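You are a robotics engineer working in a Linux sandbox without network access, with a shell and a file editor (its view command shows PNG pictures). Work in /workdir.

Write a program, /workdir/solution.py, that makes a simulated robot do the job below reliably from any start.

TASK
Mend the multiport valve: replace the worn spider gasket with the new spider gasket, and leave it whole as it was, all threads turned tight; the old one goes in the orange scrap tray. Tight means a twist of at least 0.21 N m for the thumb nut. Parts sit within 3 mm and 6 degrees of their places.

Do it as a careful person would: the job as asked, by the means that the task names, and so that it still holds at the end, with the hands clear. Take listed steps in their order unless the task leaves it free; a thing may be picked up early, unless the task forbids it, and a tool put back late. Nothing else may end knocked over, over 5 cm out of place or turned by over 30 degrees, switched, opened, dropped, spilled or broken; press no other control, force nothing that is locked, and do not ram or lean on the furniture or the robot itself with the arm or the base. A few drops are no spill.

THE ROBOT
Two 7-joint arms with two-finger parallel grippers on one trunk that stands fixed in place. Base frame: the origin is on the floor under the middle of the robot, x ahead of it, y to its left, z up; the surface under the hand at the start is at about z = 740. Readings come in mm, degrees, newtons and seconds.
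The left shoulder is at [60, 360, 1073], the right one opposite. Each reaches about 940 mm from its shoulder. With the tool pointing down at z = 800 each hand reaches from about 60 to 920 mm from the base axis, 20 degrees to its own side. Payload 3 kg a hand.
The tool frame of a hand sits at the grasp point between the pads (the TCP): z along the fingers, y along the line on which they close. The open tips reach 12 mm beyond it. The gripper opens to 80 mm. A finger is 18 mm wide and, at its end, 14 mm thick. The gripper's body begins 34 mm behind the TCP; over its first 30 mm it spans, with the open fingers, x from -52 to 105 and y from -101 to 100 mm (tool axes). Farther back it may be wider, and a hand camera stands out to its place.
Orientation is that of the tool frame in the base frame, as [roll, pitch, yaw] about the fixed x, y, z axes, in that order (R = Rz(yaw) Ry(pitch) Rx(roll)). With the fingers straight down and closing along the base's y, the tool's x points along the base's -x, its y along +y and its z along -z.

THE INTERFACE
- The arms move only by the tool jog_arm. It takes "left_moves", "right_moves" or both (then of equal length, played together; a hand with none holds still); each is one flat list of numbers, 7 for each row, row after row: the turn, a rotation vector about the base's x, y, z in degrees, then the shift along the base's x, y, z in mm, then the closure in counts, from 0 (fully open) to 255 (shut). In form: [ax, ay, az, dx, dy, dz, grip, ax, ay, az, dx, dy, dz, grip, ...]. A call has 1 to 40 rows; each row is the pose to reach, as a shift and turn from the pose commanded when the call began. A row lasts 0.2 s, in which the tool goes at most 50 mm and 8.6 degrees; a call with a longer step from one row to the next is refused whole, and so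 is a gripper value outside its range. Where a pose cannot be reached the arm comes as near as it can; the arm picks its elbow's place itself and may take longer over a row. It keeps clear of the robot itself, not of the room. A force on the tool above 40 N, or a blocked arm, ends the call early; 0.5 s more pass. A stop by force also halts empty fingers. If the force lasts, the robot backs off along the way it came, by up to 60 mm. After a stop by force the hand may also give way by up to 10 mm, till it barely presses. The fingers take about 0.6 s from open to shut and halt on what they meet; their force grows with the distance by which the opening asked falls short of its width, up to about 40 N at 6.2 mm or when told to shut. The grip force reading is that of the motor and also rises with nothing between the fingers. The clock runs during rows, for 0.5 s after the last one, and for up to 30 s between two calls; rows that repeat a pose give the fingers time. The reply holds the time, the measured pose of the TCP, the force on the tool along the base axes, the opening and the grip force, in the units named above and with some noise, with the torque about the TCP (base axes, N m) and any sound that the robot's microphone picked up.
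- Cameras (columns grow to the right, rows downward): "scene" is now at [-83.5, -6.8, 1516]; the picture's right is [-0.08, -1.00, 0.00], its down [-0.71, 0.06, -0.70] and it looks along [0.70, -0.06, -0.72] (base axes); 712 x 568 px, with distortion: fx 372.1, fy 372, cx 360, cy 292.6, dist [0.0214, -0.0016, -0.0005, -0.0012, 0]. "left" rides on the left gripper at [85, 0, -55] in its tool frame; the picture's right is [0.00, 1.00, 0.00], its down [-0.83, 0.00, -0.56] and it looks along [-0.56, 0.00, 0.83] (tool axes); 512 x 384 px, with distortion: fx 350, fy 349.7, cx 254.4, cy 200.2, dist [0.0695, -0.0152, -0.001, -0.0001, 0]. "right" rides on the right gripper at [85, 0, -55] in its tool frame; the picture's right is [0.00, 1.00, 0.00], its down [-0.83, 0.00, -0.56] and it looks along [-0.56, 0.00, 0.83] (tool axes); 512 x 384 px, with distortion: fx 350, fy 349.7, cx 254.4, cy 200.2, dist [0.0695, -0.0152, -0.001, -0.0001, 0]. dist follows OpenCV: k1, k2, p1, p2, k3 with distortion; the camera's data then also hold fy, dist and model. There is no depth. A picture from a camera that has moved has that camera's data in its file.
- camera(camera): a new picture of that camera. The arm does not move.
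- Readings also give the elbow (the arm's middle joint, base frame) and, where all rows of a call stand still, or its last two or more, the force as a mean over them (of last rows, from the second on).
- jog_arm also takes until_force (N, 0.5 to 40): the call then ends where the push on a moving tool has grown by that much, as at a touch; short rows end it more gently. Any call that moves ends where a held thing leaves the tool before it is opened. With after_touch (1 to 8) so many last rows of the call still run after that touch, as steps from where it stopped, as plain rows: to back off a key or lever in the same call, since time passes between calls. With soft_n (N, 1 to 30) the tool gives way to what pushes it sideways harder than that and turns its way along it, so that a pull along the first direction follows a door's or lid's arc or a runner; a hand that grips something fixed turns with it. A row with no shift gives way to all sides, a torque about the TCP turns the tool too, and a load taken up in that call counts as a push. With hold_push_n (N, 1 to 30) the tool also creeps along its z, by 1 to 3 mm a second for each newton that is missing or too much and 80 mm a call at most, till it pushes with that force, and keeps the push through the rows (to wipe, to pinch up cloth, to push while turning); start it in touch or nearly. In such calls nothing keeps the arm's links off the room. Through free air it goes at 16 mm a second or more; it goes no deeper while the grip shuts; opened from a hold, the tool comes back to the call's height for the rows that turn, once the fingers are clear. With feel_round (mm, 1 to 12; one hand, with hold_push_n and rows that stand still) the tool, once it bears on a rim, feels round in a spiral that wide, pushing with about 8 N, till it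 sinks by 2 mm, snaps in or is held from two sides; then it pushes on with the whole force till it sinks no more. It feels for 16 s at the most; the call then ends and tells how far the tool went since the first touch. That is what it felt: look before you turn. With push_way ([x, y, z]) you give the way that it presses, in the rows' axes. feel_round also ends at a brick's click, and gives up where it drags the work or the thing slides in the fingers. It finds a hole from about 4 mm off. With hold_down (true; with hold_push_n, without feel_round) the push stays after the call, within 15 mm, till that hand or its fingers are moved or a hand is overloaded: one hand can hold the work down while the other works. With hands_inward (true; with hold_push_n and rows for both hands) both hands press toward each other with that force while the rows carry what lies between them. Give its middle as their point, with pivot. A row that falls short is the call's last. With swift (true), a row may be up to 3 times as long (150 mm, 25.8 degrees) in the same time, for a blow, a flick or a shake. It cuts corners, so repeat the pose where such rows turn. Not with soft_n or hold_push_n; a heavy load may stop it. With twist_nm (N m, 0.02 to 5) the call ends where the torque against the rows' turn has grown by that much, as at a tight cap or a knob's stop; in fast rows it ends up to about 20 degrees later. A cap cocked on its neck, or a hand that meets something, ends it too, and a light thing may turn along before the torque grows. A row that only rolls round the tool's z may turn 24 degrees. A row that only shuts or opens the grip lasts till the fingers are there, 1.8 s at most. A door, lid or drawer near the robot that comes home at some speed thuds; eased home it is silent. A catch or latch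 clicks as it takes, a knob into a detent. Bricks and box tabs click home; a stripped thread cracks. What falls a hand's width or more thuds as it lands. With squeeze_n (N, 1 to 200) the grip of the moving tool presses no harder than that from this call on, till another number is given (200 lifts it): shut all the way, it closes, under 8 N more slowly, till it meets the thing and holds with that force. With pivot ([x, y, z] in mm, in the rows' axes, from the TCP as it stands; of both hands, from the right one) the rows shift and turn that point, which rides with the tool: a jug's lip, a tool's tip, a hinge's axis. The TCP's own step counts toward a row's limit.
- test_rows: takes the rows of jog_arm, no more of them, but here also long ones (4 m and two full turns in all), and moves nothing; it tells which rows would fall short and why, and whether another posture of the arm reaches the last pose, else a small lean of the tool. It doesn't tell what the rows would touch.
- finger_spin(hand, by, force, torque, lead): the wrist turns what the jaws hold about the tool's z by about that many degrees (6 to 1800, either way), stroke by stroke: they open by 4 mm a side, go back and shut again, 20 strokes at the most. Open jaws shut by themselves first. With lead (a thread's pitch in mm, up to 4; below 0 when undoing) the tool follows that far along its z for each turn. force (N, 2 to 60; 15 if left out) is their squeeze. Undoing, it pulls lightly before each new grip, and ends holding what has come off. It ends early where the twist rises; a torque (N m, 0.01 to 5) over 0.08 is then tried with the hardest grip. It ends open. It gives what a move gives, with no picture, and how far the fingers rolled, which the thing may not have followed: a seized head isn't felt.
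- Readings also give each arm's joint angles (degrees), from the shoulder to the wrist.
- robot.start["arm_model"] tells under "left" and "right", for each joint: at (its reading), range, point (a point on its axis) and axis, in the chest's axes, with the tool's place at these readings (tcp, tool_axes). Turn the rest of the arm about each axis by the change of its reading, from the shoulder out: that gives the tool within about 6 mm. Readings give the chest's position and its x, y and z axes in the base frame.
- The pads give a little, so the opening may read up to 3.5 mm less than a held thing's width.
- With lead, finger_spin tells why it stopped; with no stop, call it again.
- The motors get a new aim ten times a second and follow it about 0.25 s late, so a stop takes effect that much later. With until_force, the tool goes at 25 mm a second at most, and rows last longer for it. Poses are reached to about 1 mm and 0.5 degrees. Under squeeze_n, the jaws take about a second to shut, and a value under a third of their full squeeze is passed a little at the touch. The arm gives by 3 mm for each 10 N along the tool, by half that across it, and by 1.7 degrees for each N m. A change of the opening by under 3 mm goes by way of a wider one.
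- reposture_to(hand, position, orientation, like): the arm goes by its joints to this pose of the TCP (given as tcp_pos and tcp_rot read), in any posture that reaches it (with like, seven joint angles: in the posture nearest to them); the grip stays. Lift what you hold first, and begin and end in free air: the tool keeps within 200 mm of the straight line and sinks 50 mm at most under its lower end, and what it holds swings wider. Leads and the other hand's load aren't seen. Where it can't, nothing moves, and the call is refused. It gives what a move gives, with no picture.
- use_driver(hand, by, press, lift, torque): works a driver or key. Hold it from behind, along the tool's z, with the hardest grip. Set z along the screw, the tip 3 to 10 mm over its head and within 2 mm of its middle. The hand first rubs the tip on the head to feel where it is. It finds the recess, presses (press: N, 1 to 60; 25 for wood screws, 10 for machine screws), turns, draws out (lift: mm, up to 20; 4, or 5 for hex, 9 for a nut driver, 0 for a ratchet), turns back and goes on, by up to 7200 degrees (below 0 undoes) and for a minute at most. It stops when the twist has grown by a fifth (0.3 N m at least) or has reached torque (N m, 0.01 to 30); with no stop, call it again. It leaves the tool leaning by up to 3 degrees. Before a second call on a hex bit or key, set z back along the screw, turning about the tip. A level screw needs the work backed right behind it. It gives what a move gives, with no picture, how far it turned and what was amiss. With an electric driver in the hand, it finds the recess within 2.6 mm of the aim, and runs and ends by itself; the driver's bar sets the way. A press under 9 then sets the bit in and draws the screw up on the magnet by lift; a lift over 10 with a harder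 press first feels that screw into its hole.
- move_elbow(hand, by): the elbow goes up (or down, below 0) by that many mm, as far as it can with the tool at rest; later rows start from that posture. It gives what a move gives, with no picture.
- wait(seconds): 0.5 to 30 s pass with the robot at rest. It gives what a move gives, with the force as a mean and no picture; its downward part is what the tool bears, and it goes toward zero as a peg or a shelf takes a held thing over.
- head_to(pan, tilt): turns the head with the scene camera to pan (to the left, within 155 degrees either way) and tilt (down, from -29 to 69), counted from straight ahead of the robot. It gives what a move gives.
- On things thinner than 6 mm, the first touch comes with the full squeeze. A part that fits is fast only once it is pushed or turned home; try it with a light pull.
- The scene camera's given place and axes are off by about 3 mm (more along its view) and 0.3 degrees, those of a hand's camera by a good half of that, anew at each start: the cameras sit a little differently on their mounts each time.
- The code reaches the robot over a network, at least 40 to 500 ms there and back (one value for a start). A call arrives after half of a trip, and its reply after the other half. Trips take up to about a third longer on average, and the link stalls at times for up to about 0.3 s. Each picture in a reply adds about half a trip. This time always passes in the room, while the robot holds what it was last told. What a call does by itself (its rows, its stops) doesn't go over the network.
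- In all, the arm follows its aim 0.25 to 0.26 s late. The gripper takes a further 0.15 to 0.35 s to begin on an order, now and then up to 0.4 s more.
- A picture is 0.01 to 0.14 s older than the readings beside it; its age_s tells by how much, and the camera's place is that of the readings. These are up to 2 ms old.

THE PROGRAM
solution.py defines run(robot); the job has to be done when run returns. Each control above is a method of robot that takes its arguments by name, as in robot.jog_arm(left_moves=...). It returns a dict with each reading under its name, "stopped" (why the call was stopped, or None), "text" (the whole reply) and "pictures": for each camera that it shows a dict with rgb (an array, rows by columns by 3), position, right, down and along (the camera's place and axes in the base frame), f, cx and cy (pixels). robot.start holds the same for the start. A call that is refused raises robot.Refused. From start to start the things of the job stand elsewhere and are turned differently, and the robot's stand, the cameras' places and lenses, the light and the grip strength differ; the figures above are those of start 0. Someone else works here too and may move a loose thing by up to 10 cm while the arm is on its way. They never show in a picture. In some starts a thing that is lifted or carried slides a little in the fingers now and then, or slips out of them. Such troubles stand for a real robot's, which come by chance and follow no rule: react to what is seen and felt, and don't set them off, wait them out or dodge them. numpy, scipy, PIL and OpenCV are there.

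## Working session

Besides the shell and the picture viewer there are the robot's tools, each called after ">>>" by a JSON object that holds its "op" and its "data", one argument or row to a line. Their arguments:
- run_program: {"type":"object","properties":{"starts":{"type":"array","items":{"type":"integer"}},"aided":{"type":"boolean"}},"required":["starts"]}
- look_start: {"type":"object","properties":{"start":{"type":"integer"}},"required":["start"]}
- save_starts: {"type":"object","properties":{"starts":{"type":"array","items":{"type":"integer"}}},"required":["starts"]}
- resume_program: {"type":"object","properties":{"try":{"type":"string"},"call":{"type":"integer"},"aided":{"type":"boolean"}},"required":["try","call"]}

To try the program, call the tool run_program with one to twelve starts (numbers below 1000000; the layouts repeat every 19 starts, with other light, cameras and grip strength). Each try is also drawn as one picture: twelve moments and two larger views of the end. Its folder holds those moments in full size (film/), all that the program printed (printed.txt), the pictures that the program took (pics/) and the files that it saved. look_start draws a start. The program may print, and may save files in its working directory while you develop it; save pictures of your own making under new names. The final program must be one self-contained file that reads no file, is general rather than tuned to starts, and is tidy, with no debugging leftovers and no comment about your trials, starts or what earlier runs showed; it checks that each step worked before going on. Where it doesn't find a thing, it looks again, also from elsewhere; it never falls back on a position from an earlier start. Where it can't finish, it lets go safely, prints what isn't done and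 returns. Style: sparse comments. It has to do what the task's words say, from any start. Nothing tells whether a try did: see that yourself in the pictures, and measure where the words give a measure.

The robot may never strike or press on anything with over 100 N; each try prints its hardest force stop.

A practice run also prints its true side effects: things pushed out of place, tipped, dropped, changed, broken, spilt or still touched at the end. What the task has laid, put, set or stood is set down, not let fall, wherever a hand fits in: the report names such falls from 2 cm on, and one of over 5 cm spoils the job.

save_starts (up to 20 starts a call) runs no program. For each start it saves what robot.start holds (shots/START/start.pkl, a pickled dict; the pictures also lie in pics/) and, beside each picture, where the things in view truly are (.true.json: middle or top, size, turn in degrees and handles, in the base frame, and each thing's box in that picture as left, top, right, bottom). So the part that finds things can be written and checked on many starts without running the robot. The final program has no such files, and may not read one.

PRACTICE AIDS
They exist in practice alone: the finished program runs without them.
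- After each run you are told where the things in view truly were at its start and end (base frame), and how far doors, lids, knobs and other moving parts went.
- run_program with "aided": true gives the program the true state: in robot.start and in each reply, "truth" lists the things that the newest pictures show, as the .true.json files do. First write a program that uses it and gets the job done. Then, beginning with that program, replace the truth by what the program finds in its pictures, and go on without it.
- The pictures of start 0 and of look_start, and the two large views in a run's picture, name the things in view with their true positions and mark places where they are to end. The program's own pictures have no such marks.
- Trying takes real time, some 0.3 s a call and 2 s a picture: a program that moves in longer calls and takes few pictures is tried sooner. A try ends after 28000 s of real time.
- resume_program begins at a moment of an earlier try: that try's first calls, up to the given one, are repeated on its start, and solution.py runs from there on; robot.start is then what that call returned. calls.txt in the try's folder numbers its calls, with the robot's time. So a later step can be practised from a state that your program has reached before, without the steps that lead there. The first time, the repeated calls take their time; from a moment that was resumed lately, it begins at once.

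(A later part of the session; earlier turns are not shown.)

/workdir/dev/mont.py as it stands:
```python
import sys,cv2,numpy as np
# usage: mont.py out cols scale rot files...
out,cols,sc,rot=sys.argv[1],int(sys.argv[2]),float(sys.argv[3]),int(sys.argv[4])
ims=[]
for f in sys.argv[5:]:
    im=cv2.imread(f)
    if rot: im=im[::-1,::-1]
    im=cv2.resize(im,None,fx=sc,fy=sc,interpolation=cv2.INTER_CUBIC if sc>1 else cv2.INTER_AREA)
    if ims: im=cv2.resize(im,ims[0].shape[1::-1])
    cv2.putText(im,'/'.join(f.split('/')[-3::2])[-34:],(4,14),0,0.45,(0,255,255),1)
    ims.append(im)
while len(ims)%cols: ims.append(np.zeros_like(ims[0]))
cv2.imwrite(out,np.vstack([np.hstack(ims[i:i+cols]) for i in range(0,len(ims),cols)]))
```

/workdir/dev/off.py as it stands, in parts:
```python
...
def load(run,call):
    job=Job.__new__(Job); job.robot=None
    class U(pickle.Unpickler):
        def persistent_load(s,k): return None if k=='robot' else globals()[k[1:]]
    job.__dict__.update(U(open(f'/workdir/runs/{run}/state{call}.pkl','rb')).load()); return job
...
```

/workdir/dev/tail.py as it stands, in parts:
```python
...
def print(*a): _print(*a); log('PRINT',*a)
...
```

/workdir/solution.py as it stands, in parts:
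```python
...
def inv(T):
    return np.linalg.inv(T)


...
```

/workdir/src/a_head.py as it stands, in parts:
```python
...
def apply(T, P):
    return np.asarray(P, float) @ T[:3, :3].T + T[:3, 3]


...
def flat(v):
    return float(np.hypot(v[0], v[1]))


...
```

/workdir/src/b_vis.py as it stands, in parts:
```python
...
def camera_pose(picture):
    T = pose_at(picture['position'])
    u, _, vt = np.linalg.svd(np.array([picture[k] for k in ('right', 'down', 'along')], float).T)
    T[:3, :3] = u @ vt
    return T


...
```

```bash
cd /workdir && cp -r src old/src_044 && python3 - <<'E'
import json,glob,os,cv2,numpy as np
exec(open('/workdir/dev/off.py').read())
out=[]
for run in ('041_start705','041_start708','028_start308','030_start501','030_start504'):
    L=[json.loads(l) for l in open(f'runs/{run}/truth.txt')]
    c=[o for d in L for o in d['truth'] if 'cover' in o['name'] and 'centre' in o][-1]
    print(run,{k:c[k] for k in ('centre','yaw','tilt','foot_top_z','size') if k in c})
    fs=sorted(glob.glob(f'runs/{run}/pics/*t.json'))[-30:]; best=[]
    for f in fs:
        d=json.load(open(f)); 
        if 'position' not in d: continue
        q=apply(inv(camera_pose(d)),c['centre']); best.append((flat(q)/q[2],f[:-4]+'png'))
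    best=[f for a,f in sorted(best) if 0<a<0.45][:3]; print(best); out+=best
os.system('python3 dev/mont.py dev/m.png 4 0.8 0 '+' '.join(out[:12]))
E
```

```text
041_start705 {'centre': [639.0, -334.0, 767.0], 'yaw': 166.0, 'tilt': 174, 'foot_top_z': [730.0, 803.0], 'size': [187.0, 177.0, 47.0]}
['runs/041_start705/pics/271_right.png', 'runs/041_start705/pics/274_right.png', 'runs/041_start705/pics/333_right.png']
041_start708 {'centre': [839.0, 299.0, 765.0], 'yaw': 68.0, 'tilt': 177, 'foot_top_z': [737.0, 792.0], 'size': [187.0, 177.0, 47.0]}
[]
028_start308 {'centre': [662.0, -398.0, 764.0], 'yaw': 84.0, 'tilt': 177, 'foot_top_z': [735.0, 793.0], 'size': [187.0, 177.0, 47.0]}
[]
030_start501 {'centre': [705.0, 335.0, 763.0], 'yaw': 65.0, 'tilt': 180, 'foot_top_z': [740.0, 787.0], 'size': [187.0, 177.0, 47.0]}
[]
030_start504 {'centre': [690.0, -424.0, 764.0], 'yaw': 39.0, 'tilt': 174, 'foot_top_z': [729.0, 798.0], 'size': [187.0, 177.0, 47.0]}
[]
```

```bash
cd /workdir && cat > dev/w50.py <<'E'
import json,glob,os,cv2,numpy as np
exec(open('/workdir/dev/off.py').read())
def flipped():
  for run in ('041_start705','041_start708','028_start308','030_start501','030_start504'):
    L=[json.loads(l) for l in open(f'/workdir/runs/{run}/truth.txt')]
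    C=[(i,o) for i,d in enumerate(L) for o in d['truth'] if 'cover' in o['name'] and 'centre' in o]
    c=C[-1][1]; first=min(i for i,o in C if o['tilt']>150)
    fs=sorted(glob.glob(f'/workdir/runs/{run}/pics/*.json'))[first-len(L):]; best=[]
    for f in fs:
        d=json.load(open(f))
        if 'scene' in f: continue
        q=apply(inv(camera_pose(d)),c['centre']); best.append((flat(q)/q[2],f[:-4]+'png'))
    yield run,c,[f for a,f in sorted(best) if 0<a<0.55]
if __name__=='__main__':
    out=[]
    for run,c,fs in flipped(): print(run,len(fs)); out+=fs[:3]
    os.system('python3 dev/mont.py dev/m.png 4 0.8 0 '+' '.join(out[:12]))
E
python3 dev/w50.py
```

```text
041_start705 13
041_start708 11
028_start308 0
030_start501 0
030_start504 0
```

```bash
cd /workdir && python3 - <<'E'
exec(open('/workdir/dev/w50.py').read().split("if __name__=='__main__':\n    out")[0])
out=[]
for run,c,fs in flipped(): out+=fs[:3]
os.system('python3 dev/mont.py dev/m.png 3 1 0 '+' '.join(out[:6]))
E
ls runs/030_start501/pics | wc -l
```

```text
0ls: cannot access 'runs/030_start501/pics': No such file or directory
```

View /workdir/dev/m.png

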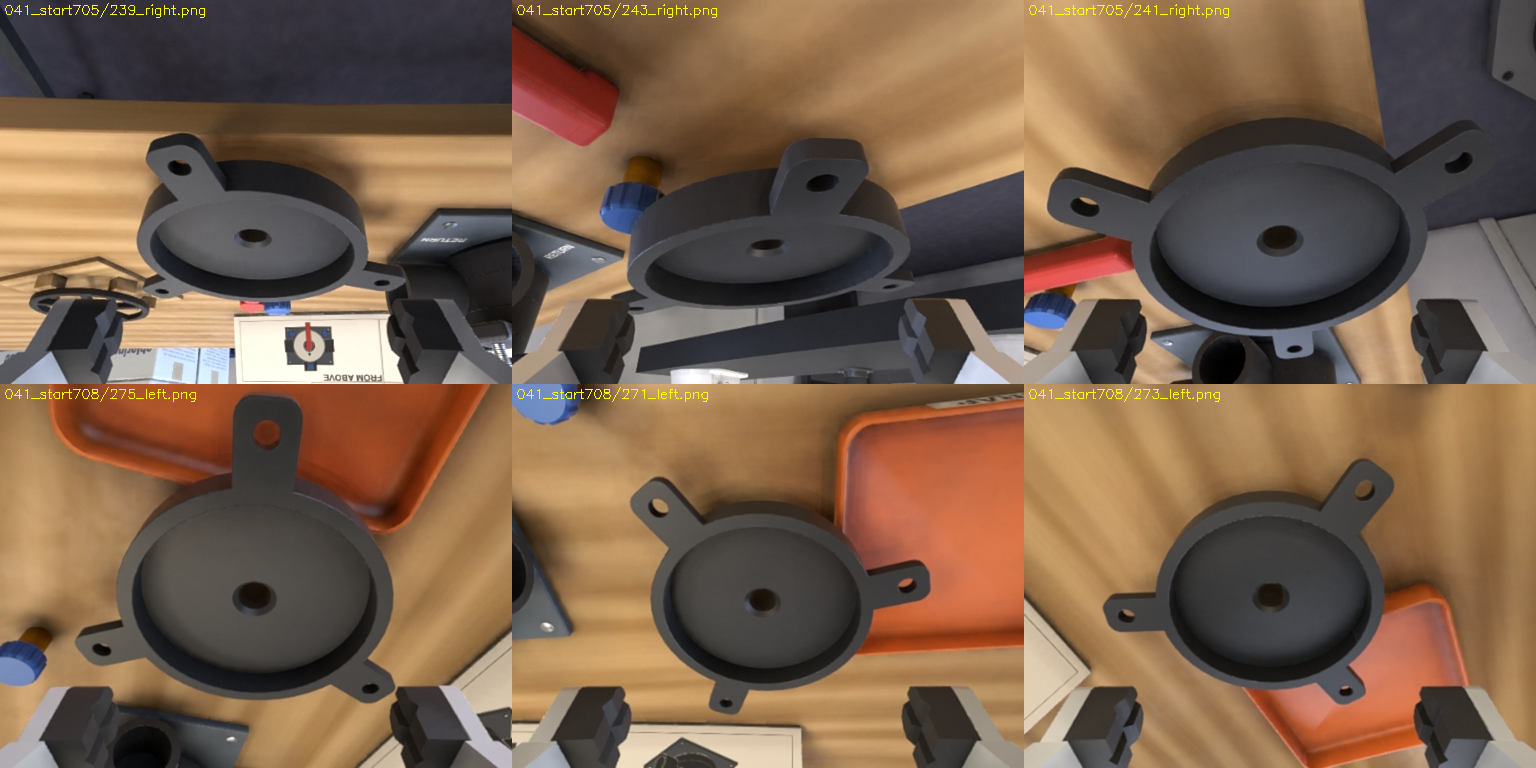

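```bash
cd /workdir; ls; wc -l src/*.py solution.py; cat dev/build.sh; cmp solution.py old/solution_033.py && echo same
```

```text
__pycache__
dev
log.txt
old
pics
runs
shots
solution.py
src
start0
   106 src/a_head.py
   298 src/b_vis.py
   247 src/c_parts.py
   175 src/d_arm.py
   810 src/e_job.py
  1503 solution.py
  3139 total
#!/bin/bash
cd /workdir
if [ "$1" = final ]; then cat src/*.py > solution.py; else cat src/*.py dev/proxy.py dev/tail.py $1 > solution.py; fi
python3 -m py_compile solution.py && wc -l solution.py
same
```

```bash
cd /workdir; cat src/a_head.py src/b_vis.py
```

```text
"""Replace the spider gasket of a multiport valve.

Lengths are in mm and angles in degrees. A pose is a 4 x 4 matrix. A part's frame has its origin
on its axis at its foot; the valve's frame lies on the table with x toward the FILTER mark.
"""
from itertools import islice, product

import cv2
import numpy as np
from scipy.interpolate import RegularGridInterpolator
from scipy.ndimage import map_coordinates, maximum_filter1d
from scipy.spatial import ConvexHull
from scipy.spatial.transform import Rotation

UP = np.array([0.0, 0.0, 1.0])


# ---------------------------------------------------------------- geometry

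def polar(r, angle, z=0.0):
    a = np.radians(angle)
    return np.array([r * np.cos(a), r * np.sin(a), z])


def wrap(angle, period=360.0):
    return (angle + period / 2) % period - period / 2


def pose_at(p, yaw=0.0):
    T = np.eye(4)
    T[:3, :3] = Rotation.from_euler('z', yaw, degrees=True).as_matrix()
    T[:3, 3] = p
    return T


def tool_at(p, yaw=0.0, lean=0.0):
    """Fingers down, closing across the heading yaw; lean tips them toward that heading."""
    T = pose_at(p)
    T[:3, :3] = Rotation.from_euler('ZY', [yaw, 180 - lean], degrees=True).as_matrix()
    return T


def nudge(v):
    T = pose_at(v[:3])
    T[:3, :3] = Rotation.from_rotvec(v[3:], degrees=True).as_matrix()
    return T


def inv(T):
    return np.linalg.inv(T)


def apply(T, P):
    return np.asarray(P, float) @ T[:3, :3].T + T[:3, 3]


def yaw_of(T):
    return np.degrees(np.arctan2(-T[0, 1], T[1, 1]))


def tilt_of(T):
    return np.degrees(np.arccos(np.clip(T[2, 2], -1, 1)))


def lean_of(tool):
    return np.degrees(np.arctan2(tool[:3, 2] @ polar(1, yaw_of(tool)), -tool[2, 2]))


def flat(v):
    return float(np.hypot(v[0], v[1]))


def unit(v):
    return v / np.linalg.norm(v, axis=-1, keepdims=True)


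def apart(A, B):
    return flat(A[:3, 3] - B[:3, 3])


def raised(T, height):
    return pose_at(UP * height) @ T


def levelled(T, z):
    return pose_at((*T[:2, 3], z), yaw_of(T))


def turned(T, angles):
    return [T @ pose_at(0, angle) for angle in angles]


def placed(posts, T):
    """Posts are upright cylinders (x, y, radius, top) that stand for a thing's bulk."""
    x, y, r, top = np.array(posts, float).reshape(-1, 4).T
    head, foot = apply(T, np.c_[x, y, top]), apply(T, np.c_[x, y, np.minimum(top, 0)])
    return np.c_[head[:, :2], r, np.maximum(head, foot)[:, 2] + r * flat(T[:3, 2])]


def beside(points, posts):
    return np.linalg.norm(points[:, None, :2] - posts[:, :2], axis=2) - posts[:, 2]


def clearance(points, posts):
    return np.maximum(beside(points, posts), points[:, None, 2] - posts[:, 3]).min(initial=1000)


# ---------------------------------------------------------------- outlines

class Wall:
    """An upright wall from z0 to z1 (None: that edge is left out); the cue is higher inside it."""

    def __init__(self, points, normals, z0, z1, cue):
        self.points, self.normals = (np.c_[np.asarray(v, float), np.zeros(len(v))] for v in (points, normals))
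        self.along, self.z0, self.z1, self.cue = np.cross(UP, self.normals), z0, z1, cue

    def outline(self, eye):
        """Points on its silhouette, with the way along it and the way out."""
        faces = ((eye[:2] - self.points[:, :2]) * self.normals[:, :2]).sum(1) > 0
        rows = []
        for z, outward in ((self.z0, -1), (self.z1, 1)):
            if z is not None:
                shown = faces != ((eye[2] - z) * outward > 0)
                rows.append(np.hstack([self.points + UP * z, self.along, self.normals + UP * outward / 20])[shown])
        return np.vstack(rows)


class Rod:
    """The two flanks of an upright cylinder."""

    def __init__(self, r, z0, z1, cue):
        self.r, self.z, self.cue = r, np.linspace(z0, z1, 10), cue

    def outline(self, eye):
        toward = np.degrees(np.arctan2(eye[1], eye[0]))
        aside = np.degrees(np.arccos(min(1.0, self.r / max(flat(eye), 1e-6))))
        N = np.repeat([polar(1, toward + s * aside) for s in (-1, 1)], len(self.z), 0)
        return np.hstack([N * self.r + np.outer(np.tile(self.z, 2), UP), np.tile(UP, (len(N), 1)), N])


class Under:
    """A shape that is partly hidden by a disc of radius r at height z."""

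    def __init__(self, shape, r, z):
        self.shape, self.r, self.z, self.cue = shape, r, z, shape.cue

    def outline(self, eye):
        rows = self.shape.outline(eye)
        P = rows[:, :3]
        through = P + (eye - P) * (self.z - P[:, 2:]) / np.maximum(eye[2] - P[:, 2:], 1e-3)
        return rows[np.linalg.norm(through[:, :2], axis=1) > self.r]


class Line:
    """A straight edge of a sheet."""

    def __init__(self, a, b, normal, cue):
        along = np.subtract(b, a) / np.linalg.norm(np.subtract(b, a))
        self.rows, self.cue = np.array([[*p, *along, *normal] for p in np.linspace(a, b, 40)]), cue

    def outline(self, eye):
        return self.rows


class Solid:
    """Convex pieces, each given by its corners; it may be seen from any side."""

    def __init__(self, pieces, cue, gap=2.0):
        self.pieces, self.cue, self.gap = [np.array(piece, float) for piece in pieces], cue, gap

    def outline(self, eye):
        across = np.cross(eye, (1, 0.1, 0))
        axes = unit(np.array([across, np.cross(across, eye), -eye]))

        def seen(P):
            q = (P - eye) @ axes.T
            return q / q[:, 2:]

        hulls, rows = [ConvexHull(seen(piece)[:, :2]) for piece in self.pieces], []
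        for piece, hull in zip(self.pieces, hulls):
            ring = piece[[*hull.vertices, hull.vertices[0]]]
            sides = np.diff(ring, axis=0)
            ends = np.r_[0, np.cumsum(np.linalg.norm(sides @ axes[:2].T, axis=1))]
            share, i = np.modf(np.interp(np.arange(0, ends[-1], self.gap), ends, range(len(ends))))
            P, along = ring[i.astype(int)] + share[:, None] * sides[i.astype(int)], unit(sides[i.astype(int)])
            rows.append(np.hstack([P, along, unit(np.cross(along, P - eye))]))
        rows = np.vstack(rows)
        return rows[np.all([(seen(rows[:, :3]) @ hull.equations.T).max(1) > -1e-6 for hull in hulls], 0)]


def arc(r, z0, z1, cue, centre=(0, 0, 0), span=(0, 360), inward=False, gap=3.0):
    count = max(2, int(np.radians(span[1] - span[0]) * r / gap))
    a = np.radians(span[0] + (np.arange(count) + 0.5) / count * (span[1] - span[0]))
    N = np.c_[np.cos(a), np.sin(a)]
    return Wall(N * r + centre[:2], -N if inward else N, z0, z1, cue)


def sides(corners, z0, z1, cue, turn=0.0, gap=3.0):
    """Straight walls through the corners, with the inside on their left."""
    corners = np.asarray(corners, float) @ pose_at(0, turn)[:2, :2].T
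    points, normals = [], []
    for a, b in zip(corners, corners[1:]):
        length = flat(b - a)
        count = max(1, int(length / gap))
        points += [a + (b - a) * (i + 0.5) / count for i in range(count)]
        normals += [np.array([b[1] - a[1], a[0] - b[0]]) / length] * count
    return Wall(points, normals, z0, z1, cue)


def bar(x0, x1, half, z0, z1, cue, turn=0.0, gap=3.0):
    return [sides([(x0, -half), (x1, -half)], z0, z1, cue, turn, gap),
            sides([(x1, half), (x0, half)], z0, z1, cue, turn, gap)]


def block(low, high, radii):
    """The corners of a box whose edges are rounded by radii along x, y and z."""
    ways = np.array(list(product((-1, -0.01, 0.01, 1), repeat=3)))
    return np.where(ways > 0, np.subtract(high, radii), np.add(low, radii)) + unit(ways * radii) * radii


def trace(model, pose, eye, project):
    """For each cue: the points of a model's outline, where they are projected to and the way out there."""
    eye = apply(inv(pose), eye)
    for cue in sorted({shape.cue for shape in model}):
        P, along, out = np.hsplit(np.vstack([shape.outline(eye) for shape in model if shape.cue == cue]), 3)
        uv, along, out = np.vsplit(project(apply(pose, np.vstack([P, P + along / 5, P + out / 5]))), 3)
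        n = (along - uv)[:, ::-1] * (1, -1)
        n *= (np.sign(((out - uv) * n).sum(1)) / (np.linalg.norm(n, axis=1) + 1e-9))[:, None]
        yield cue, P, uv, n


# ---------------------------------------------------------------- pictures

def camera_pose(picture):
    T = pose_at(picture['position'])
    u, _, vt = np.linalg.svd(np.array([picture[k] for k in ('right', 'down', 'along')], float).T)
    T[:3, :3] = u @ vt
    return T


class View:
    """A picture. mount is the correction to its camera's place, shared by that camera's pictures."""

    def __init__(self, picture, mount, tool=None, opening=80.0):
        self.rgb = cv2.GaussianBlur(np.asarray(picture['rgb'], np.float32), (0, 0), 0.7)
        self.given = camera_pose(picture)
        self.focal = np.array([picture['f'], picture.get('fy', picture['f'])], float)
        self.centre = np.array([picture['cx'], picture['cy']], float)
        self.dist = np.asarray(picture.get('dist', np.zeros(5)), float)
        self.mount, self.tool, self.cues = mount, tool, {}
        self.clear = np.zeros(self.rgb.shape[:2], np.uint8)
        self.clear[3:-3, 3:-3] = 1
        if tool is not None:
            for s in (-1, 1):
                finger = [(x, s * (opening / 2 + y), z) for x in (-10, 10)
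                          for y, z in ((-1.5, 13), (15, 13), (15, -4), (-1.5, -30), (34, -30))]
                hull = cv2.convexHull(self.project(apply(tool, finger)).round().astype(np.int32))
                cv2.fillConvexPoly(self.clear, hull, 0)

    @property
    def camera(self):
        return self.given @ nudge(self.mount)

    def project(self, P, camera=None):
        q = apply(inv(self.camera if camera is None else camera), P)
        x, y = np.clip(q[..., :2] / np.maximum(q[..., 2:], 1.0), -1.6, 1.6).T
        k1, k2, p1, p2, k3 = self.dist
        r2 = x * x + y * y
        k = 1 + r2 * (k1 + r2 * (k2 + r2 * k3))
        return np.stack([x * k + 2 * p1 * x * y + p2 * (r2 + 2 * x * x),
                         y * k + 2 * p2 * x * y + p1 * (r2 + 2 * y * y)]).T * self.focal + self.centre

    def cue(self, name):
        if name not in self.cues:
            r, g, b = np.moveaxis(self.rgb, 2, 0)
            total = r + g + b + 30
            self.cues[name] = {
                'red': lambda: (r - g) / total * 1.5,
                'blue': lambda: (b - np.maximum(r, g)) / total * 1.5,
                'azure': lambda: cv2.morphologyEx(self.cue('blue').clip(0.09), cv2.MORPH_OPEN, np.ones((5, 5))),
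                'cool': lambda: (b - r) / total * 1.5,
                'warm': lambda: (r - b) / total * 1.5,
                'pale': lambda: np.sqrt(b / 255),
                'light': lambda: np.log(total) / 2,
                'dim': lambda: -np.log(r + 10) / 2,
            }[name]()
        return self.cues[name]

    def sample(self, image, uv):
        return map_coordinates(image, [uv[..., 1], uv[..., 0]], order=1, mode='nearest')

    def sees(self, uv):
        return map_coordinates(self.clear, [uv[..., 1], uv[..., 0]], order=0, mode='constant') > 0

    def overhead(self, name, centre, half, cell):
        """The cue on the level plane through centre, and where it is seen; x runs along the rows."""
        ticks = np.arange(-int(half / cell), int(half / cell) + 1) * cell
        x, y = np.meshgrid(ticks, ticks)
        uv = self.project(np.c_[x.ravel(), y.ravel(), np.zeros(x.size)] + centre).reshape(x.shape + (2,))
        return self.sample(self.cue(name), uv).astype(np.float32), self.sees(uv)


def edges(view, model, pose, reach):
    """Model points, their normals in the picture and the edges found within reach pixels."""
    steps = np.arange(-reach - 1, reach + 1.01, 0.5)
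    near = np.arange(-2.5, 2.51, 0.5)
    found = []
    for cue, P, uv, n in trace(model, pose, view.camera[:3, 3], view.project):
        seen = view.sees(uv + 3 * n) & view.sees(uv - 3 * n)
        P, uv, n, each = P[seen], uv[seen], n[seen], np.arange(seen.sum())
        line = uv[:, None] + steps[:, None] * n[:, None]
        profile = view.sample(view.cue(cue), line)
        drop = (profile[:, :-4] - profile[:, 4:]) * view.sees(line[:, 2:-2])
        i = np.argmax(drop * (1 - 0.5 * (steps[2:-2] / reach) ** 2), 1)
        strength = ((drop[each, i] - 0.025) / 0.04).clip(0, 1)
        # The cue picks the edge; the plain colour step places it without bias.
        line = line[each, i + 2][:, None] + near[:, None] * n[:, None]
        colour = np.dstack([view.sample(view.rgb[..., k], line) for k in range(3)])
        level = (colour * (colour[:, :1] - colour[:, -1:])).sum(2)
        drop = level[:, :-2] - level[:, 2:]
        i = drop[:, 1:-1].argmax(1) + 1
        a, b, c = (drop[each, i + k] for k in (-1, 0, 1))
        rest = 0.25 * ((a - c) / np.minimum(a - 2 * b + c, -1e-6)).clip(-1, 1)
        found.append(np.c_[P, n, line[each, i + 1] + rest[:, None] * n, strength])
    return np.vstack(found)


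def misses(view, pose, found):
    return ((view.project(apply(pose, found[:, :3])) - found[:, 5:7]) * found[:, 3:5]).sum(1)


def agreement(view, model, pose):
    """The share of a model's outline that a view bears out; little of it may be out of sight."""
    found = edges(view, model, pose, 2.5)
    whole = sum(len(P) for _, P, _, _ in trace(model, pose, view.camera[:3, 3], view.project))
    return np.sum((np.abs(misses(view, pose, found)) < 1.3) & (found[:, 7] > 0.5)) / max(len(found), 0.8 * whole)


def fit(views, model, pose, slack, frame=None, mounts=(), reaches=(10, 6, 4, 2.5, 2.5)):
    """The pose that lays the model on the edges in the views, and the share of it that agrees.

    slack is the expected error along and about the axes of frame; mounts are refined as well.
    """
    frame = pose if frame is None else frame
    spread = np.concatenate([slack] + [[1.8, 1.8, 1.8, 0.18, 0.18, 0.18]] * len(mounts))
    x = np.concatenate([np.zeros(6)] + list(mounts))

    def moved(v):
        for i, mount in enumerate(mounts):
            mount[:] = v[6 * i + 6:6 * i + 12]
        return frame @ nudge(v[:6]) @ inv(frame) @ pose

    def errors(v):
        T = moved(v)
        return np.concatenate([misses(view, T, e) for view, e in zip(views, found)])

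    for reach in reaches:
        found = [edges(view, model, moved(x), reach) for view in views]
        strength = np.concatenate([e[:, 7] for e in found])
        if len(strength) < 12:
            return moved(x), 0.0
        r = errors(x)
        J = np.array([errors(x + 1e-3 * d) - r for d in np.eye(len(x))]).T / 1e-3
        step = np.zeros(len(x))
        for scale in np.geomspace(reach / 2, max(0.6, reach / 5), 8):
            w = strength / (1 + ((r + J @ step) / scale) ** 2) ** 2
            step = -np.linalg.solve(J.T @ (J * w[:, None]) + np.diag(spread ** -2.0), J.T @ (w * r) + x / spread ** 2)
        x = x + step
    return moved(x), float(np.mean((np.abs(errors(x)) < 1.3) & (strength > 0.5)))


def search(view, model, guesses, radius, cell=1.5, count=1):
    """Shifts the guesses, which lie at one place, on the level by up to radius; gives the best matches."""
    eye = view.camera[:3, 3]
    points = np.vstack([P for _, P, _, _ in trace(model, guesses[0], eye, view.project)])
    level = apply(guesses[0], points)[:, 2].mean()
    centre = np.array([*guesses[0][:2, 3], level])

    def on_level(P):
        return (eye + (P - eye) * ((level - eye[2]) / np.minimum(P[:, 2:] - eye[2], -1)) - centre)[:, :2] / cell

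    size = int((np.linalg.norm(points[:, :2], axis=1).max() + 30) / cell)
    slopes = {}
    for cue in {shape.cue for shape in model}:
        image, seen = view.overhead(cue, centre, (int(radius / cell) + size + 0.5) * cell, cell)
        image = cv2.GaussianBlur(image, (0, 0), 1.0)
        g = np.dstack([cv2.Sobel(image, cv2.CV_32F, 1, 0), cv2.Sobel(image, cv2.CV_32F, 0, 1)]) / 8
        g *= (cv2.erode(seen.astype(np.uint8), np.ones((3, 3))) / (np.linalg.norm(g, axis=2) + 0.03))[..., None]
        slopes[cue] = g.astype(np.float32)
    best, which = -1.0, 0
    for k, guess in enumerate(guesses):
        score, total = 0, 0
        for cue, _, at, n in trace(model, guess, eye, on_level):
            stamp = np.zeros((2 * size + 1, 2 * size + 1, 2), np.float32)
            np.add.at(stamp, tuple((at.round().astype(int) + size).clip(0, 2 * size).T[::-1]), -n)
            score, total = score + cv2.matchTemplate(slopes[cue], stamp, cv2.TM_CCORR), total + len(n)
        best, which = np.maximum(best, score / total), np.where(score / total > best, k, which)
    matches = []
    for _ in range(count):
        j, i = np.unravel_index(best.argmax(), best.shape)
        shift = (np.array([i, j]) - best.shape[0] // 2) * cell
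        matches.append((pose_at([*shift, 0]) @ guesses[which[j, i]], float(best[j, i])))
        cv2.circle(best, (int(i), int(j)), int(20 / cell), -1, -1)
    return matches
```

```bash
cd /workdir; cat src/c_parts.py src/d_arm.py
```

```text
# ---------------------------------------------------------------- the parts' shapes

NUT_ANGLES = (0, 125, -125)
STUD_CIRCLE = 92.0
NUT_TOP = 130.0

VALVE = [arc(69.3, 109.6, 109.6, 'pale')]
VALVE += [arc(14.3, 116.7, 129.8, 'blue', polar(STUD_CIRCLE, a), gap=2) for a in NUT_ANGLES]

HANDLE = [Solid([block((-13.6, -13.6, 0.2), (13.6, 13.6, 23.6), (5.8, 5.8, 0)),
                 block((-104, -10.1, 4.3), (-10, 10.1, 23), 3.5), block((-104, -10.1, 0), (-88.3, 10.1, 19), 3.5),
                 [(x, y, z) for x, y in ((12, -7.4), (31.3, 0), (12, 7.4)) for z in (12.3, 23.6)]], 'red')]
HANDLE_HELD = (bar(-70, -16, 10.1, 7.5, 21.2, 'red', gap=1.5)
               + [sides([(-12.8, -6), (-12.8, 6)], 23, 23, 'pale', gap=0.6)])

NUT = [arc(14.3, 20.7, 33.8, 'blue', gap=1.5), Rod(14.6, 21.5, 33, 'blue')]
NUT_WHOLE = [arc(14.3, 20.7, 33.8, 'azure', gap=1.5), Rod(14.6, 21.5, 33, 'azure')]
NUT_WHOLE += [Under(shank, 16, 20.7) for shank in (Rod(9, 0.5, 17, 'warm'), arc(8.8, 0, None, 'warm', gap=1.5))]
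NUT_HELD = [arc(14.6, 20.7, None, 'blue', gap=1), Rod(9, 0.5, 11, 'warm'), arc(8.8, 0, None, 'warm', gap=0.7)]

COVER = [arc(69.3, 21.6, 21.6, 'pale')]
COVER += [wall for a in NUT_ANGLES for wall in bar(77, 99, 13, 0, 8, 'cool', a, gap=1.5)]
COVER += [sides([(104, -8), (104, 8)], 0, 8, 'cool', a, gap=1.5) for a in NUT_ANGLES]
COVER_HELD = COVER + [sides([(-52.2, 19.8), (-56.3, 19.8)], 21.6, 21.6, 'blue', gap=0.3),
                      sides([(-56.3, -20.2), (-52.2, -20.2)], 21.6, 21.6, 'blue', gap=0.3)]

ROTOR = [arc(62.9, None, 11.8, 'pale', gap=2), arc(55.5, 14.4, 22.6, 'blue', span=(157, 203), gap=1.5),
         sides([(-47.4, -22.8), (-25.6, -11.9), (-25.6, 11.9), (-47.4, 22.8)], 14.4, 22.6, 'blue', gap=1.5)]


def spider(z0, z1, cue):
    walls = [arc(62.3, z0, z1, cue)]
    for a in range(0, 360, 72):
        walls += bar(16, 52, 3.2, z0, z1, cue, a)
        walls += [arc(55.1, z0, z1, cue, span=(a + 7, a + 65), inward=True),
                  arc(12.9, z0, z1, cue, span=(a + 20, a + 52))]
    return walls


GASKET, GASKET_FACE, GASKET_HELD = spider(1, 7.1, 'cool'), spider(7.1, 7.1, 'light'), spider(1, 7.1, 'dim')

TRAY = [sides([(87, -72), (87, 72)], 2, 25, 'red', a, gap=5) for a in range(0, 360, 90)]

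LEAFLET = [Line((0, -210, 2), (0, 210, 2), (-1, 0, 0), 'pale')]
LEAFLET += [Line((0, 210 * s, 2), (45, 210 * s, 125), (0, s, 0), 'pale') for s in (-1, 1)]

BODY_POSTS = [(0, 0, 66, 56)] + [(*polar(69.5, a)[:2], 5, 88) for a in range(0, 360, 9)]
BODY_POSTS += [(x, y, 42, 6) for x in (-67, 0, 67) for y in (-67, 0, 67)]
BODY_POSTS += [(*polar(90, a)[:2], 29, 64) for a in (-90, 0, 90)]
BODY_POSTS += [(*polar(STUD_CIRCLE, a)[:2], r, top) for a in NUT_ANGLES for r, top in ((16, 88), (5, 109))]
BOARD_POSTS = [(0, 0, 100, -14)] + [(*polar(58, a)[:2], 14, 0) for a in range(36, 360, 72)]
LEAFLET_POSTS = [(20 * k + 20, y, 25, 54 * k + 54) for k in range(5) for y in range(-210, 211, 30)]


# ---------------------------------------------------------------- the loose things

class Thing:
    """Something that can be seen, and that someone may move."""
    symmetry = 360
    slack = (4, 4, 0.5, 0.3, 0.3, 4)
    sure = 0.6

    def __init__(self, name):
        self.name, self.pose, self.fitted = name, None, False


class Tray(Thing):
    outline, symmetry, sure, floor = TRAY, 90, 0.4, 4
    posts = [(x, y, 12, 25) for x in range(-84, 85, 21) for y in range(-84, 85, 21) if 84 in (abs(x), abs(y))]
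    posts += [(0, 0, 95, floor)]


class Part(Thing):
    """A part of the valve.

    grips are (place, yaw) on it; jaws is the opening to come with, width the one that it reads.
    level is the height of its seat, entry how far over that it first meets the valve.
    leeway is how far across, too high, tilted and turned it may lie at a place.
    slide is how it may shift in the fingers, in the tool's axes.
    tilts are those that it may have after a fall; askew is how far off its axis a hand may hold it,
    twists and shoves how far the closing fingers may move it, hook how far below a grip they draw it.
    plain is the share of its outline that must show; aside is how far from the valve it is looked at in the hand.
    astray counts the failures at it; balked are the tool poses that have not got hold of it.
    """
    leans, parked = (0, 12, 22), (0,)
    leeway, slide = (2.5, 2.5, 5, 4), (3, 0.4, 3, 0.2, 3, 0.5)
    tilts, askew, twists, shoves, hook = (0, 25, 50), 45, (0, 12, -12), (0,), 0
    round_grip, run, turn_step, plain, aside = False, 0.0, 12, 0.45, 0

    def __init__(self, name):
        super().__init__(name)
        self.arm = self.seat = self.goal = self.grip = None
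        self.astray, self.balked = 0, []
        self.size, self.radius = sum(r * r for _, _, r, _ in self.posts), self.posts[0][2]
        self.hull = np.array([polar(r, a) + (x, y, z) for x, y, r, top in self.posts
                              for a in range(0, 360, 30) for z in (0, top)])

    @property
    def top(self):
        return apply(self.pose, self.hull)[:, 2].max()

    def middle(self, pose):
        return apply(pose, self.hull.mean(0))

    def clearance(self, points):
        points = apply(inv(self.pose), points)
        return clearance(points[points[:, 2] > -3], np.array(self.posts))

    def outline_at(self, pose):
        return self.outline

    def outline_held(self):
        return self.outline

    def lies_at(self, goal):
        miss = inv(goal) @ self.pose
        errors = (flat(miss[:3, 3]), max(miss[2, 3], -miss[2, 3] - self.run), tilt_of(miss),
                  abs(wrap(yaw_of(miss), self.symmetry)))
        return bool(np.all(np.less(errors, self.leeway)))

    def attitudes(self):
        """How it may lie after a fall, in groups of equal tilt."""
        for tilt in self.tilts:
            headings = np.linspace(0, 360, max(1, round(18 * np.sin(np.radians(tilt)))), endpoint=False)
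            turns = np.arange(-self.symmetry / 2, self.symmetry / 2, self.turn_step)
            turns = yaw_of(self.pose) + turns[np.abs(turns) < (40 if tilt else 181)]
            yield [T for a in headings for T in turned(nudge([0, 0, 0, *polar(tilt, a)]), turns)]

    def rolls(self):
        """The strokes that tip it toward upright: a shift, and the tool poses and openings to begin it with."""
        return []

    def drags(self):
        """The strokes that draw it along, with the shut fingers or with one of the open ones."""
        spots = {tuple(np.round(grip[:2, 3], -1)): apply(self.pose, grip[:3, 3]) for grip in self.holds()}
        hands = [(tool_at(0, yaw, lean) @ pose_at((0, 47 * side, -12)), 80 * abs(side))
                 for yaw, lean, side in product(range(0, 360, 12), range(-44, 34, 11), (0, -1, 1))]
        for spot, heading in product(spots.values(), range(0, 360, 20)):
            tips = [spot - polar(back, heading, self.hook) for back in (self.width / 2 + 17, self.width / 3)]
            yield polar(55, heading), ((pose_at(p) @ T, jaws) for p, (T, jaws) in product(tips, hands))

    def holds(self):
        """Every grip that can hold it."""
        turns = range(0, 360, 30 if self.round_grip else 180)
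        return [T @ tool_at(self.grips[0][0], self.grips[0][1] + turn, lean)
                for T in turned(np.eye(4), range(0, 360, 360 if self.round_grip else self.symmetry))
                for turn in turns for lean in range(-self.askew, self.askew + 1, 9)]


class Handle(Part):
    outline, parked, plain, leeway = HANDLE, (0, 45, -45, 90, -90), 0.6, (2.5, 2.5, 6, 4)
    posts = [(x, 0, 14, 24) for x in range(-92, 21, 16)]
    grips, jaws, width = [((0, 0, 14.5), 0)], 45, 25.4
    level, entry = 137.2, 14

    def outline_held(self):
        return HANDLE_HELD

    def attitudes(self):
        for roll, slope in product(range(0, 360, 90), (0, -25, 25, -50, 50)):
            lying = nudge([0, 0, 0, 0, slope, 0]) @ nudge([0, 0, 0, roll, 0, 0])
            yield [pose_at(0, yaw) @ lying for yaw in range(0, 360, self.turn_step)]

    def rolls(self):
        along, _, up = self.pose[:3, :3].T
        if tilt_of(self.pose) > 60 and abs(along[2]) < 0.25:
            for heading, yaw in product(np.degrees(np.arctan2(along[1], along[0])) + (-90, 90), repeat=2):
                for aside, length in ((14, 23), (15.5, 21), (16.5, 19)) if polar(1, heading) @ up < 0.5 else ():
                    edge = apply(self.pose, UP * 12) + polar(aside, heading, 17)
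                    yield polar(length, heading), [(tool_at(edge, yaw), 0)]

    def holds(self):
        rolled = [nudge([x, 0, 12, roll, 0, 0]) for x, roll in product((0, -35, -70), range(0, 360, 90))]
        return [T @ raised(grip, -12) for T, grip in product(rolled, super().holds())]


class Nut(Part):
    """Its seat is on the end of the stud; turned is how far it is screwed down from there."""
    outline, symmetry, leans = NUT, 30, (0, -30)
    slack, slide = (4, 4, 0.3, 0.01, 0.01, 0.01), (3, 0.4, 3, 0.2, 3, 0.01)
    leeway, tilts, askew = (3.5, 3.5, 15, 16), (0, 82, 45, 180), 180
    twists, shoves = range(-40, 41, 10), (0, 13, -13, 22, -22)
    posts = [(0, 0, 15, 34)]
    grips, jaws, width, round_grip = [((0, 0, 24), 0)], 41, 28.6, True
    level, entry = 103.0, 6
    pitch, run, thread, turn_step = 1.25, 7.0, 2200, 30
    turned = thread

    def outline_at(self, pose):
        return NUT_WHOLE

    def outline_held(self):
        return NUT_HELD if lean_of(self.grip) > -15 else NUT_HELD[:1]

    def holds(self):
        by_the_ends = [nudge([0, 0, 17, roll, 0, 0]) for roll in (-90, 90)]
        return super().holds() + [T @ grip for T in turned(np.eye(4), range(0, 360, 10)) for grip in by_the_ends]


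class Cover(Part):
    outline, slide = COVER, (3, 0.4, 3, 0.2, 3, 3)
    posts = [(0, 0, 73, 22), (0, 0, 22, 47)] + [(*polar(90, a)[:2], 17, 8) for a in NUT_ANGLES]
    grips, jaws, width, round_grip = [((0, 0, 41), 0)], 62, 43.5, True
    level, entry = 88.0, 48

    def outline_held(self):
        return COVER_HELD


class Rotor(Part):
    outline = ROTOR
    posts = [(0, 0, 62, 21), (0, 0, 14, 38), (0, 0, 9, 84)]
    grips, jaws, width, round_grip = [((0, 0, 69), 90), ((0, 0, 69), -90)], 34, 16.7, True
    level, entry = 67.0, 22


class Gasket(Part):
    outline, symmetry, slack, plain = GASKET, 72, (4, 4, 3, 3, 3, 4), 0.55
    posts = [(0, 0, 62, 7)]
    grips, jaws, width = [((32, 0, 12.5), 180)], 18, 6.0
    level, entry, aside, hook = 60.0, 28, 170, 12

    def outline_at(self, pose):
        return GASKET_FACE if pose[2, 3] > self.seat[2, 3] - 25 else GASKET

    def outline_held(self):
        return GASKET_HELD


def fit_freely(views, part, pose):
    """The part's pose, which may be tilted, and the least agreement among the views."""
    model, frame = part.outline_at(pose), pose_at(part.middle(pose))
    pose, _ = fit(views, model, pose, (8, 8, 12, 10, 10, 8), frame, reaches=(10 * len(views), 8, 5, 3, 2.5, 2.5))
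    return pose, min(agreement(view, model, pose) for view in views)


def sightings(view, part, floor, top):
    """The poses, tilted or not, in which a view may show a part near floor and under top."""
    for poses in part.attitudes():
        matches = []
        for level in np.arange(0, top - floor[2] + 14, 28) - apply(poses[0], part.hull)[:, 2].min():
            guesses = [pose_at(floor + UP * level) @ T for T in poses]
            matches += search(view, part.outline_at(guesses[0]), guesses, 200, 2.5, 4)
        matches.sort(key=lambda match: -match[1])
        yield from (fit_freely([view], part, guess) for guess, _ in matches[:12])


# ---------------------------------------------------------------- arms

HAND = np.array([(x, y, -34.5) for x in (-20, 0, 20) for y in np.linspace(-101, 101, 19)]
                + [(x, y, z) for x in (-32, 32) for y in np.linspace(-101, 101, 19) for z in (-60, -78, -96)]
                + [(x, y, z) for x, z in ((-53, -43), (-37, -43), (70, -47), (88, -47), (106, -47))
                   for y in (-14, 0, 14)]
                + [polar(46, a, z) for a in range(0, 360, 30) for z in range(-200, -99, 25)])
WRIST = np.array([polar(r, a, z) for r, z in ((35, -66), (70, -60), (100, -40)) for a in range(0, 360, 20)])


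def fingers(jaws):
    return np.array([(x, s * (jaws / 2 + y), z) for x in (-9, 9) for s in (-1, 1)
                     for y, z in ((0, 12), (14, 12), (16, -8), (30, -28))])


class Mishap(Exception):
    """A step has not worked."""


class Impasse(Exception):
    """Trying again would not help."""


class Arm:
    """One arm. It keeps the commanded place, yaw and lean; the yaw is not wrapped."""

    def __init__(self, robot, side):
        self.robot, self.side = robot, side
        self.sign = 1 if side == 'left' else -1
        self.shoulder = np.array([60.0, 360.0 * self.sign, 1073.0])
        self.mount = np.zeros(6)
        self.reply = robot.start
        self.jaws, self.load = 80.0, None
        self.eye = inv(self.tool) @ camera_pose(robot.start['pictures'][side])
        self.home, self.posture = self.tool, self.reading('joint angles')
        self.sync()

    def reading(self, name):
        return np.array(self.reply[f'{self.side}_{name}'], float)

    @property
    def tool(self):
        T = pose_at(self.reading('tcp_pos'))
        T[:3, :3] = Rotation.from_euler('xyz', self.reading('tcp_rot'), degrees=True).as_matrix()
        return T

    @property
    def opening(self):
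        return float(self.reading('grip_width'))

    @property
    def is_wound_up(self):
        return abs(self.reading('joint angles')[0]) > 90

    @property
    def bulk(self):
        """Points on the hand and on its load, in the tool frame."""
        if self.load is None:
            return np.vstack([HAND, fingers(80), fingers(20)])
        return np.vstack([HAND, fingers(self.load.width), apply(inv(self.load.grip), self.load.hull)])

    def bearing(self, p):
        return np.degrees(np.arctan2(p[1] - self.shoulder[1], p[0] - self.shoulder[0]))

    def yaw_range(self, p):
        """The yaws that the wrist allows with the fingers down."""
        return self.bearing(p) + np.array([-195.0, 103.0] if self.sign > 0 else [-103.0, 195.0])

    def wrist(self, T):
        d = T[:3, 3] - self.shoulder
        return T[:3, 3] - 207 * T[:3, 2] - 88 * unit(d - d @ T[:3, 2] * T[:3, 2])

    def body(self, T):
        """Points on the hand and under the wrist at a tool pose."""
        return np.vstack([apply(T, HAND), self.wrist(T) + WRIST])

    def spare(self, T):
        """How much reach is left at a tool pose."""
        return 716 - np.linalg.norm(self.wrist(T) - self.shoulder)

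    def aim(self, T):
        """A tool pose as place, yaw and lean."""
        middle = self.yaw_range(T[:3, 3]).mean()
        return T[:3, 3].copy(), middle + wrap(yaw_of(T) - middle), lean_of(T)

    def ease(self, T):
        """How far a tool pose is inside the arm's reach and the wrist's range, and how unhandy it is."""
        p, yaw, lean = self.aim(T)
        low, high = self.yaw_range(p)
        handy = self.bearing(p) - (180 * self.sign if lean < -15 else 0)
        spare = self.spare(T)
        return min(spare - 1.5, yaw - low, high - yaw), abs(yaw - handy) / 15 + 2 * max(0, 12 - spare)

    def sync(self):
        self.p, yaw, self.lean = self.aim(self.tool)
        near = self.bearing(self.p) + self.sign * self.reading('joint angles')[6]
        self.yaw, self.turn = near + wrap(yaw - near), self.tool[:3, :3]

    def encode(self, rows):
        numbers, last = [], np.zeros(3)
        for p, yaw, lean, jaws in rows:
            v = Rotation.from_matrix(tool_at(0, yaw, lean)[:3, :3] @ self.turn.T).as_rotvec(degrees=True)
            other = v * (1 - 360 / max(np.linalg.norm(v), 1e-6))
            last = min(v, other, key=lambda u: np.linalg.norm(u - last))
            numbers += [*last, *(p - self.p), np.clip(255 * (1 - jaws / 80), 0, 255)]
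        return {f'{self.side}_moves': [float(x) for x in numbers]}

    def play(self, rows, **options):
        """Runs rows of (place, yaw, lean, jaws); tells whether they ran without a stop."""
        for i in range(0, len(rows), 40):
            self.reply = self.robot.jog_arm(**self.encode(rows[i:i + 40]), **options)
            p, self.yaw, self.lean, self.jaws = rows[i:i + 40][-1]
            self.p, self.turn = np.array(p, float), tool_at(0, self.yaw, self.lean)[:3, :3]
            stopped = bool(self.reply['stopped'])
            if stopped or 'out of reach' in self.reply['text'] or 'hold_push_n' in options:
                self.sync()
            if self.load and self.opening < 3:
                raise Mishap(f'the {self.unload().name} has slipped out')
            if stopped:
                return False
        return True

    def unload(self):
        part, self.load = self.load, None
        part.pose = self.tool @ inv(part.grip)
        return part

    def leg(self, rows, p=None, yaw=None, lean=None, jaws=None, step=45.0, turn=8.0, rest=0):
        """rows, followed by a straight leg and some rows at rest."""
        start = rows[-1] if rows else (self.p, self.yaw, self.lean, self.jaws)
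        end = [old if new is None else new for old, new in zip(start, (p, yaw, lean, jaws))]
        shift, swing, tip = np.asarray(end[0], float) - start[0], end[1] - start[1], end[2] - start[2]
        n = max(1, int(np.ceil(max(np.linalg.norm(shift) / step, np.hypot(swing, tip) / turn) - 1e-6)))
        return rows + [(start[0] + shift * f, start[1] + swing * f, start[2] + tip * f, end[3])
                       for f in [(i + 1) / n for i in range(n)] + [1.0] * rest]

    def go(self, p=None, yaw=None, lean=None, jaws=None, step=45.0, turn=8.0, rest=0, **options):
        return self.play(self.leg([], p, yaw, lean, jaws, step, turn, rest), **options)

    def rises(self, top, **options):
        """Goes up to a point; tells whether the hand has really got there."""
        return self.go(top, **options) and self.tool[2, 3] > top[2] - 3

    def set_jaws(self, jaws):
        self.play(self.leg(self.leg([]), jaws=min(jaws, 80)))

    def unwind(self):
        position, orientation = self.reading('tcp_pos').tolist(), self.reading('tcp_rot').tolist()
        self.reply = self.robot.reposture_to(hand=self.side, position=position, orientation=orientation,
                                             like=self.posture.tolist())
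        self.sync()

    def reaches(self, way):
        rows = []
        for point in way:
            rows = self.leg(rows, point[:3], *point[3:], step=200, turn=30)
        return 'fall short' not in self.robot.test_rows(**self.encode(rows))['text']

    def settle(self, T):
        """Corrects the measured pose of the tool to T."""
        for _ in range(2):
            miss = inv(T) @ self.tool
            self.sync()
            if np.linalg.norm(miss[:3, 3]) < 0.7 and max(tilt_of(miss), abs(yaw_of(miss))) < 0.45:
                return
            self.go(*self.aim(T), step=15, rest=1)

    def snap(self):
        picture = self.robot.camera(camera=self.side)['pictures'][self.side]
        return View(picture, self.mount, camera_pose(picture) @ inv(self.eye), self.opening)

    def viewpoint(self, target, distance, yaw, lean=0.0):
        return tool_at(target - apply(tool_at(0, yaw, lean) @ self.eye, UP * distance), yaw, lean)
```

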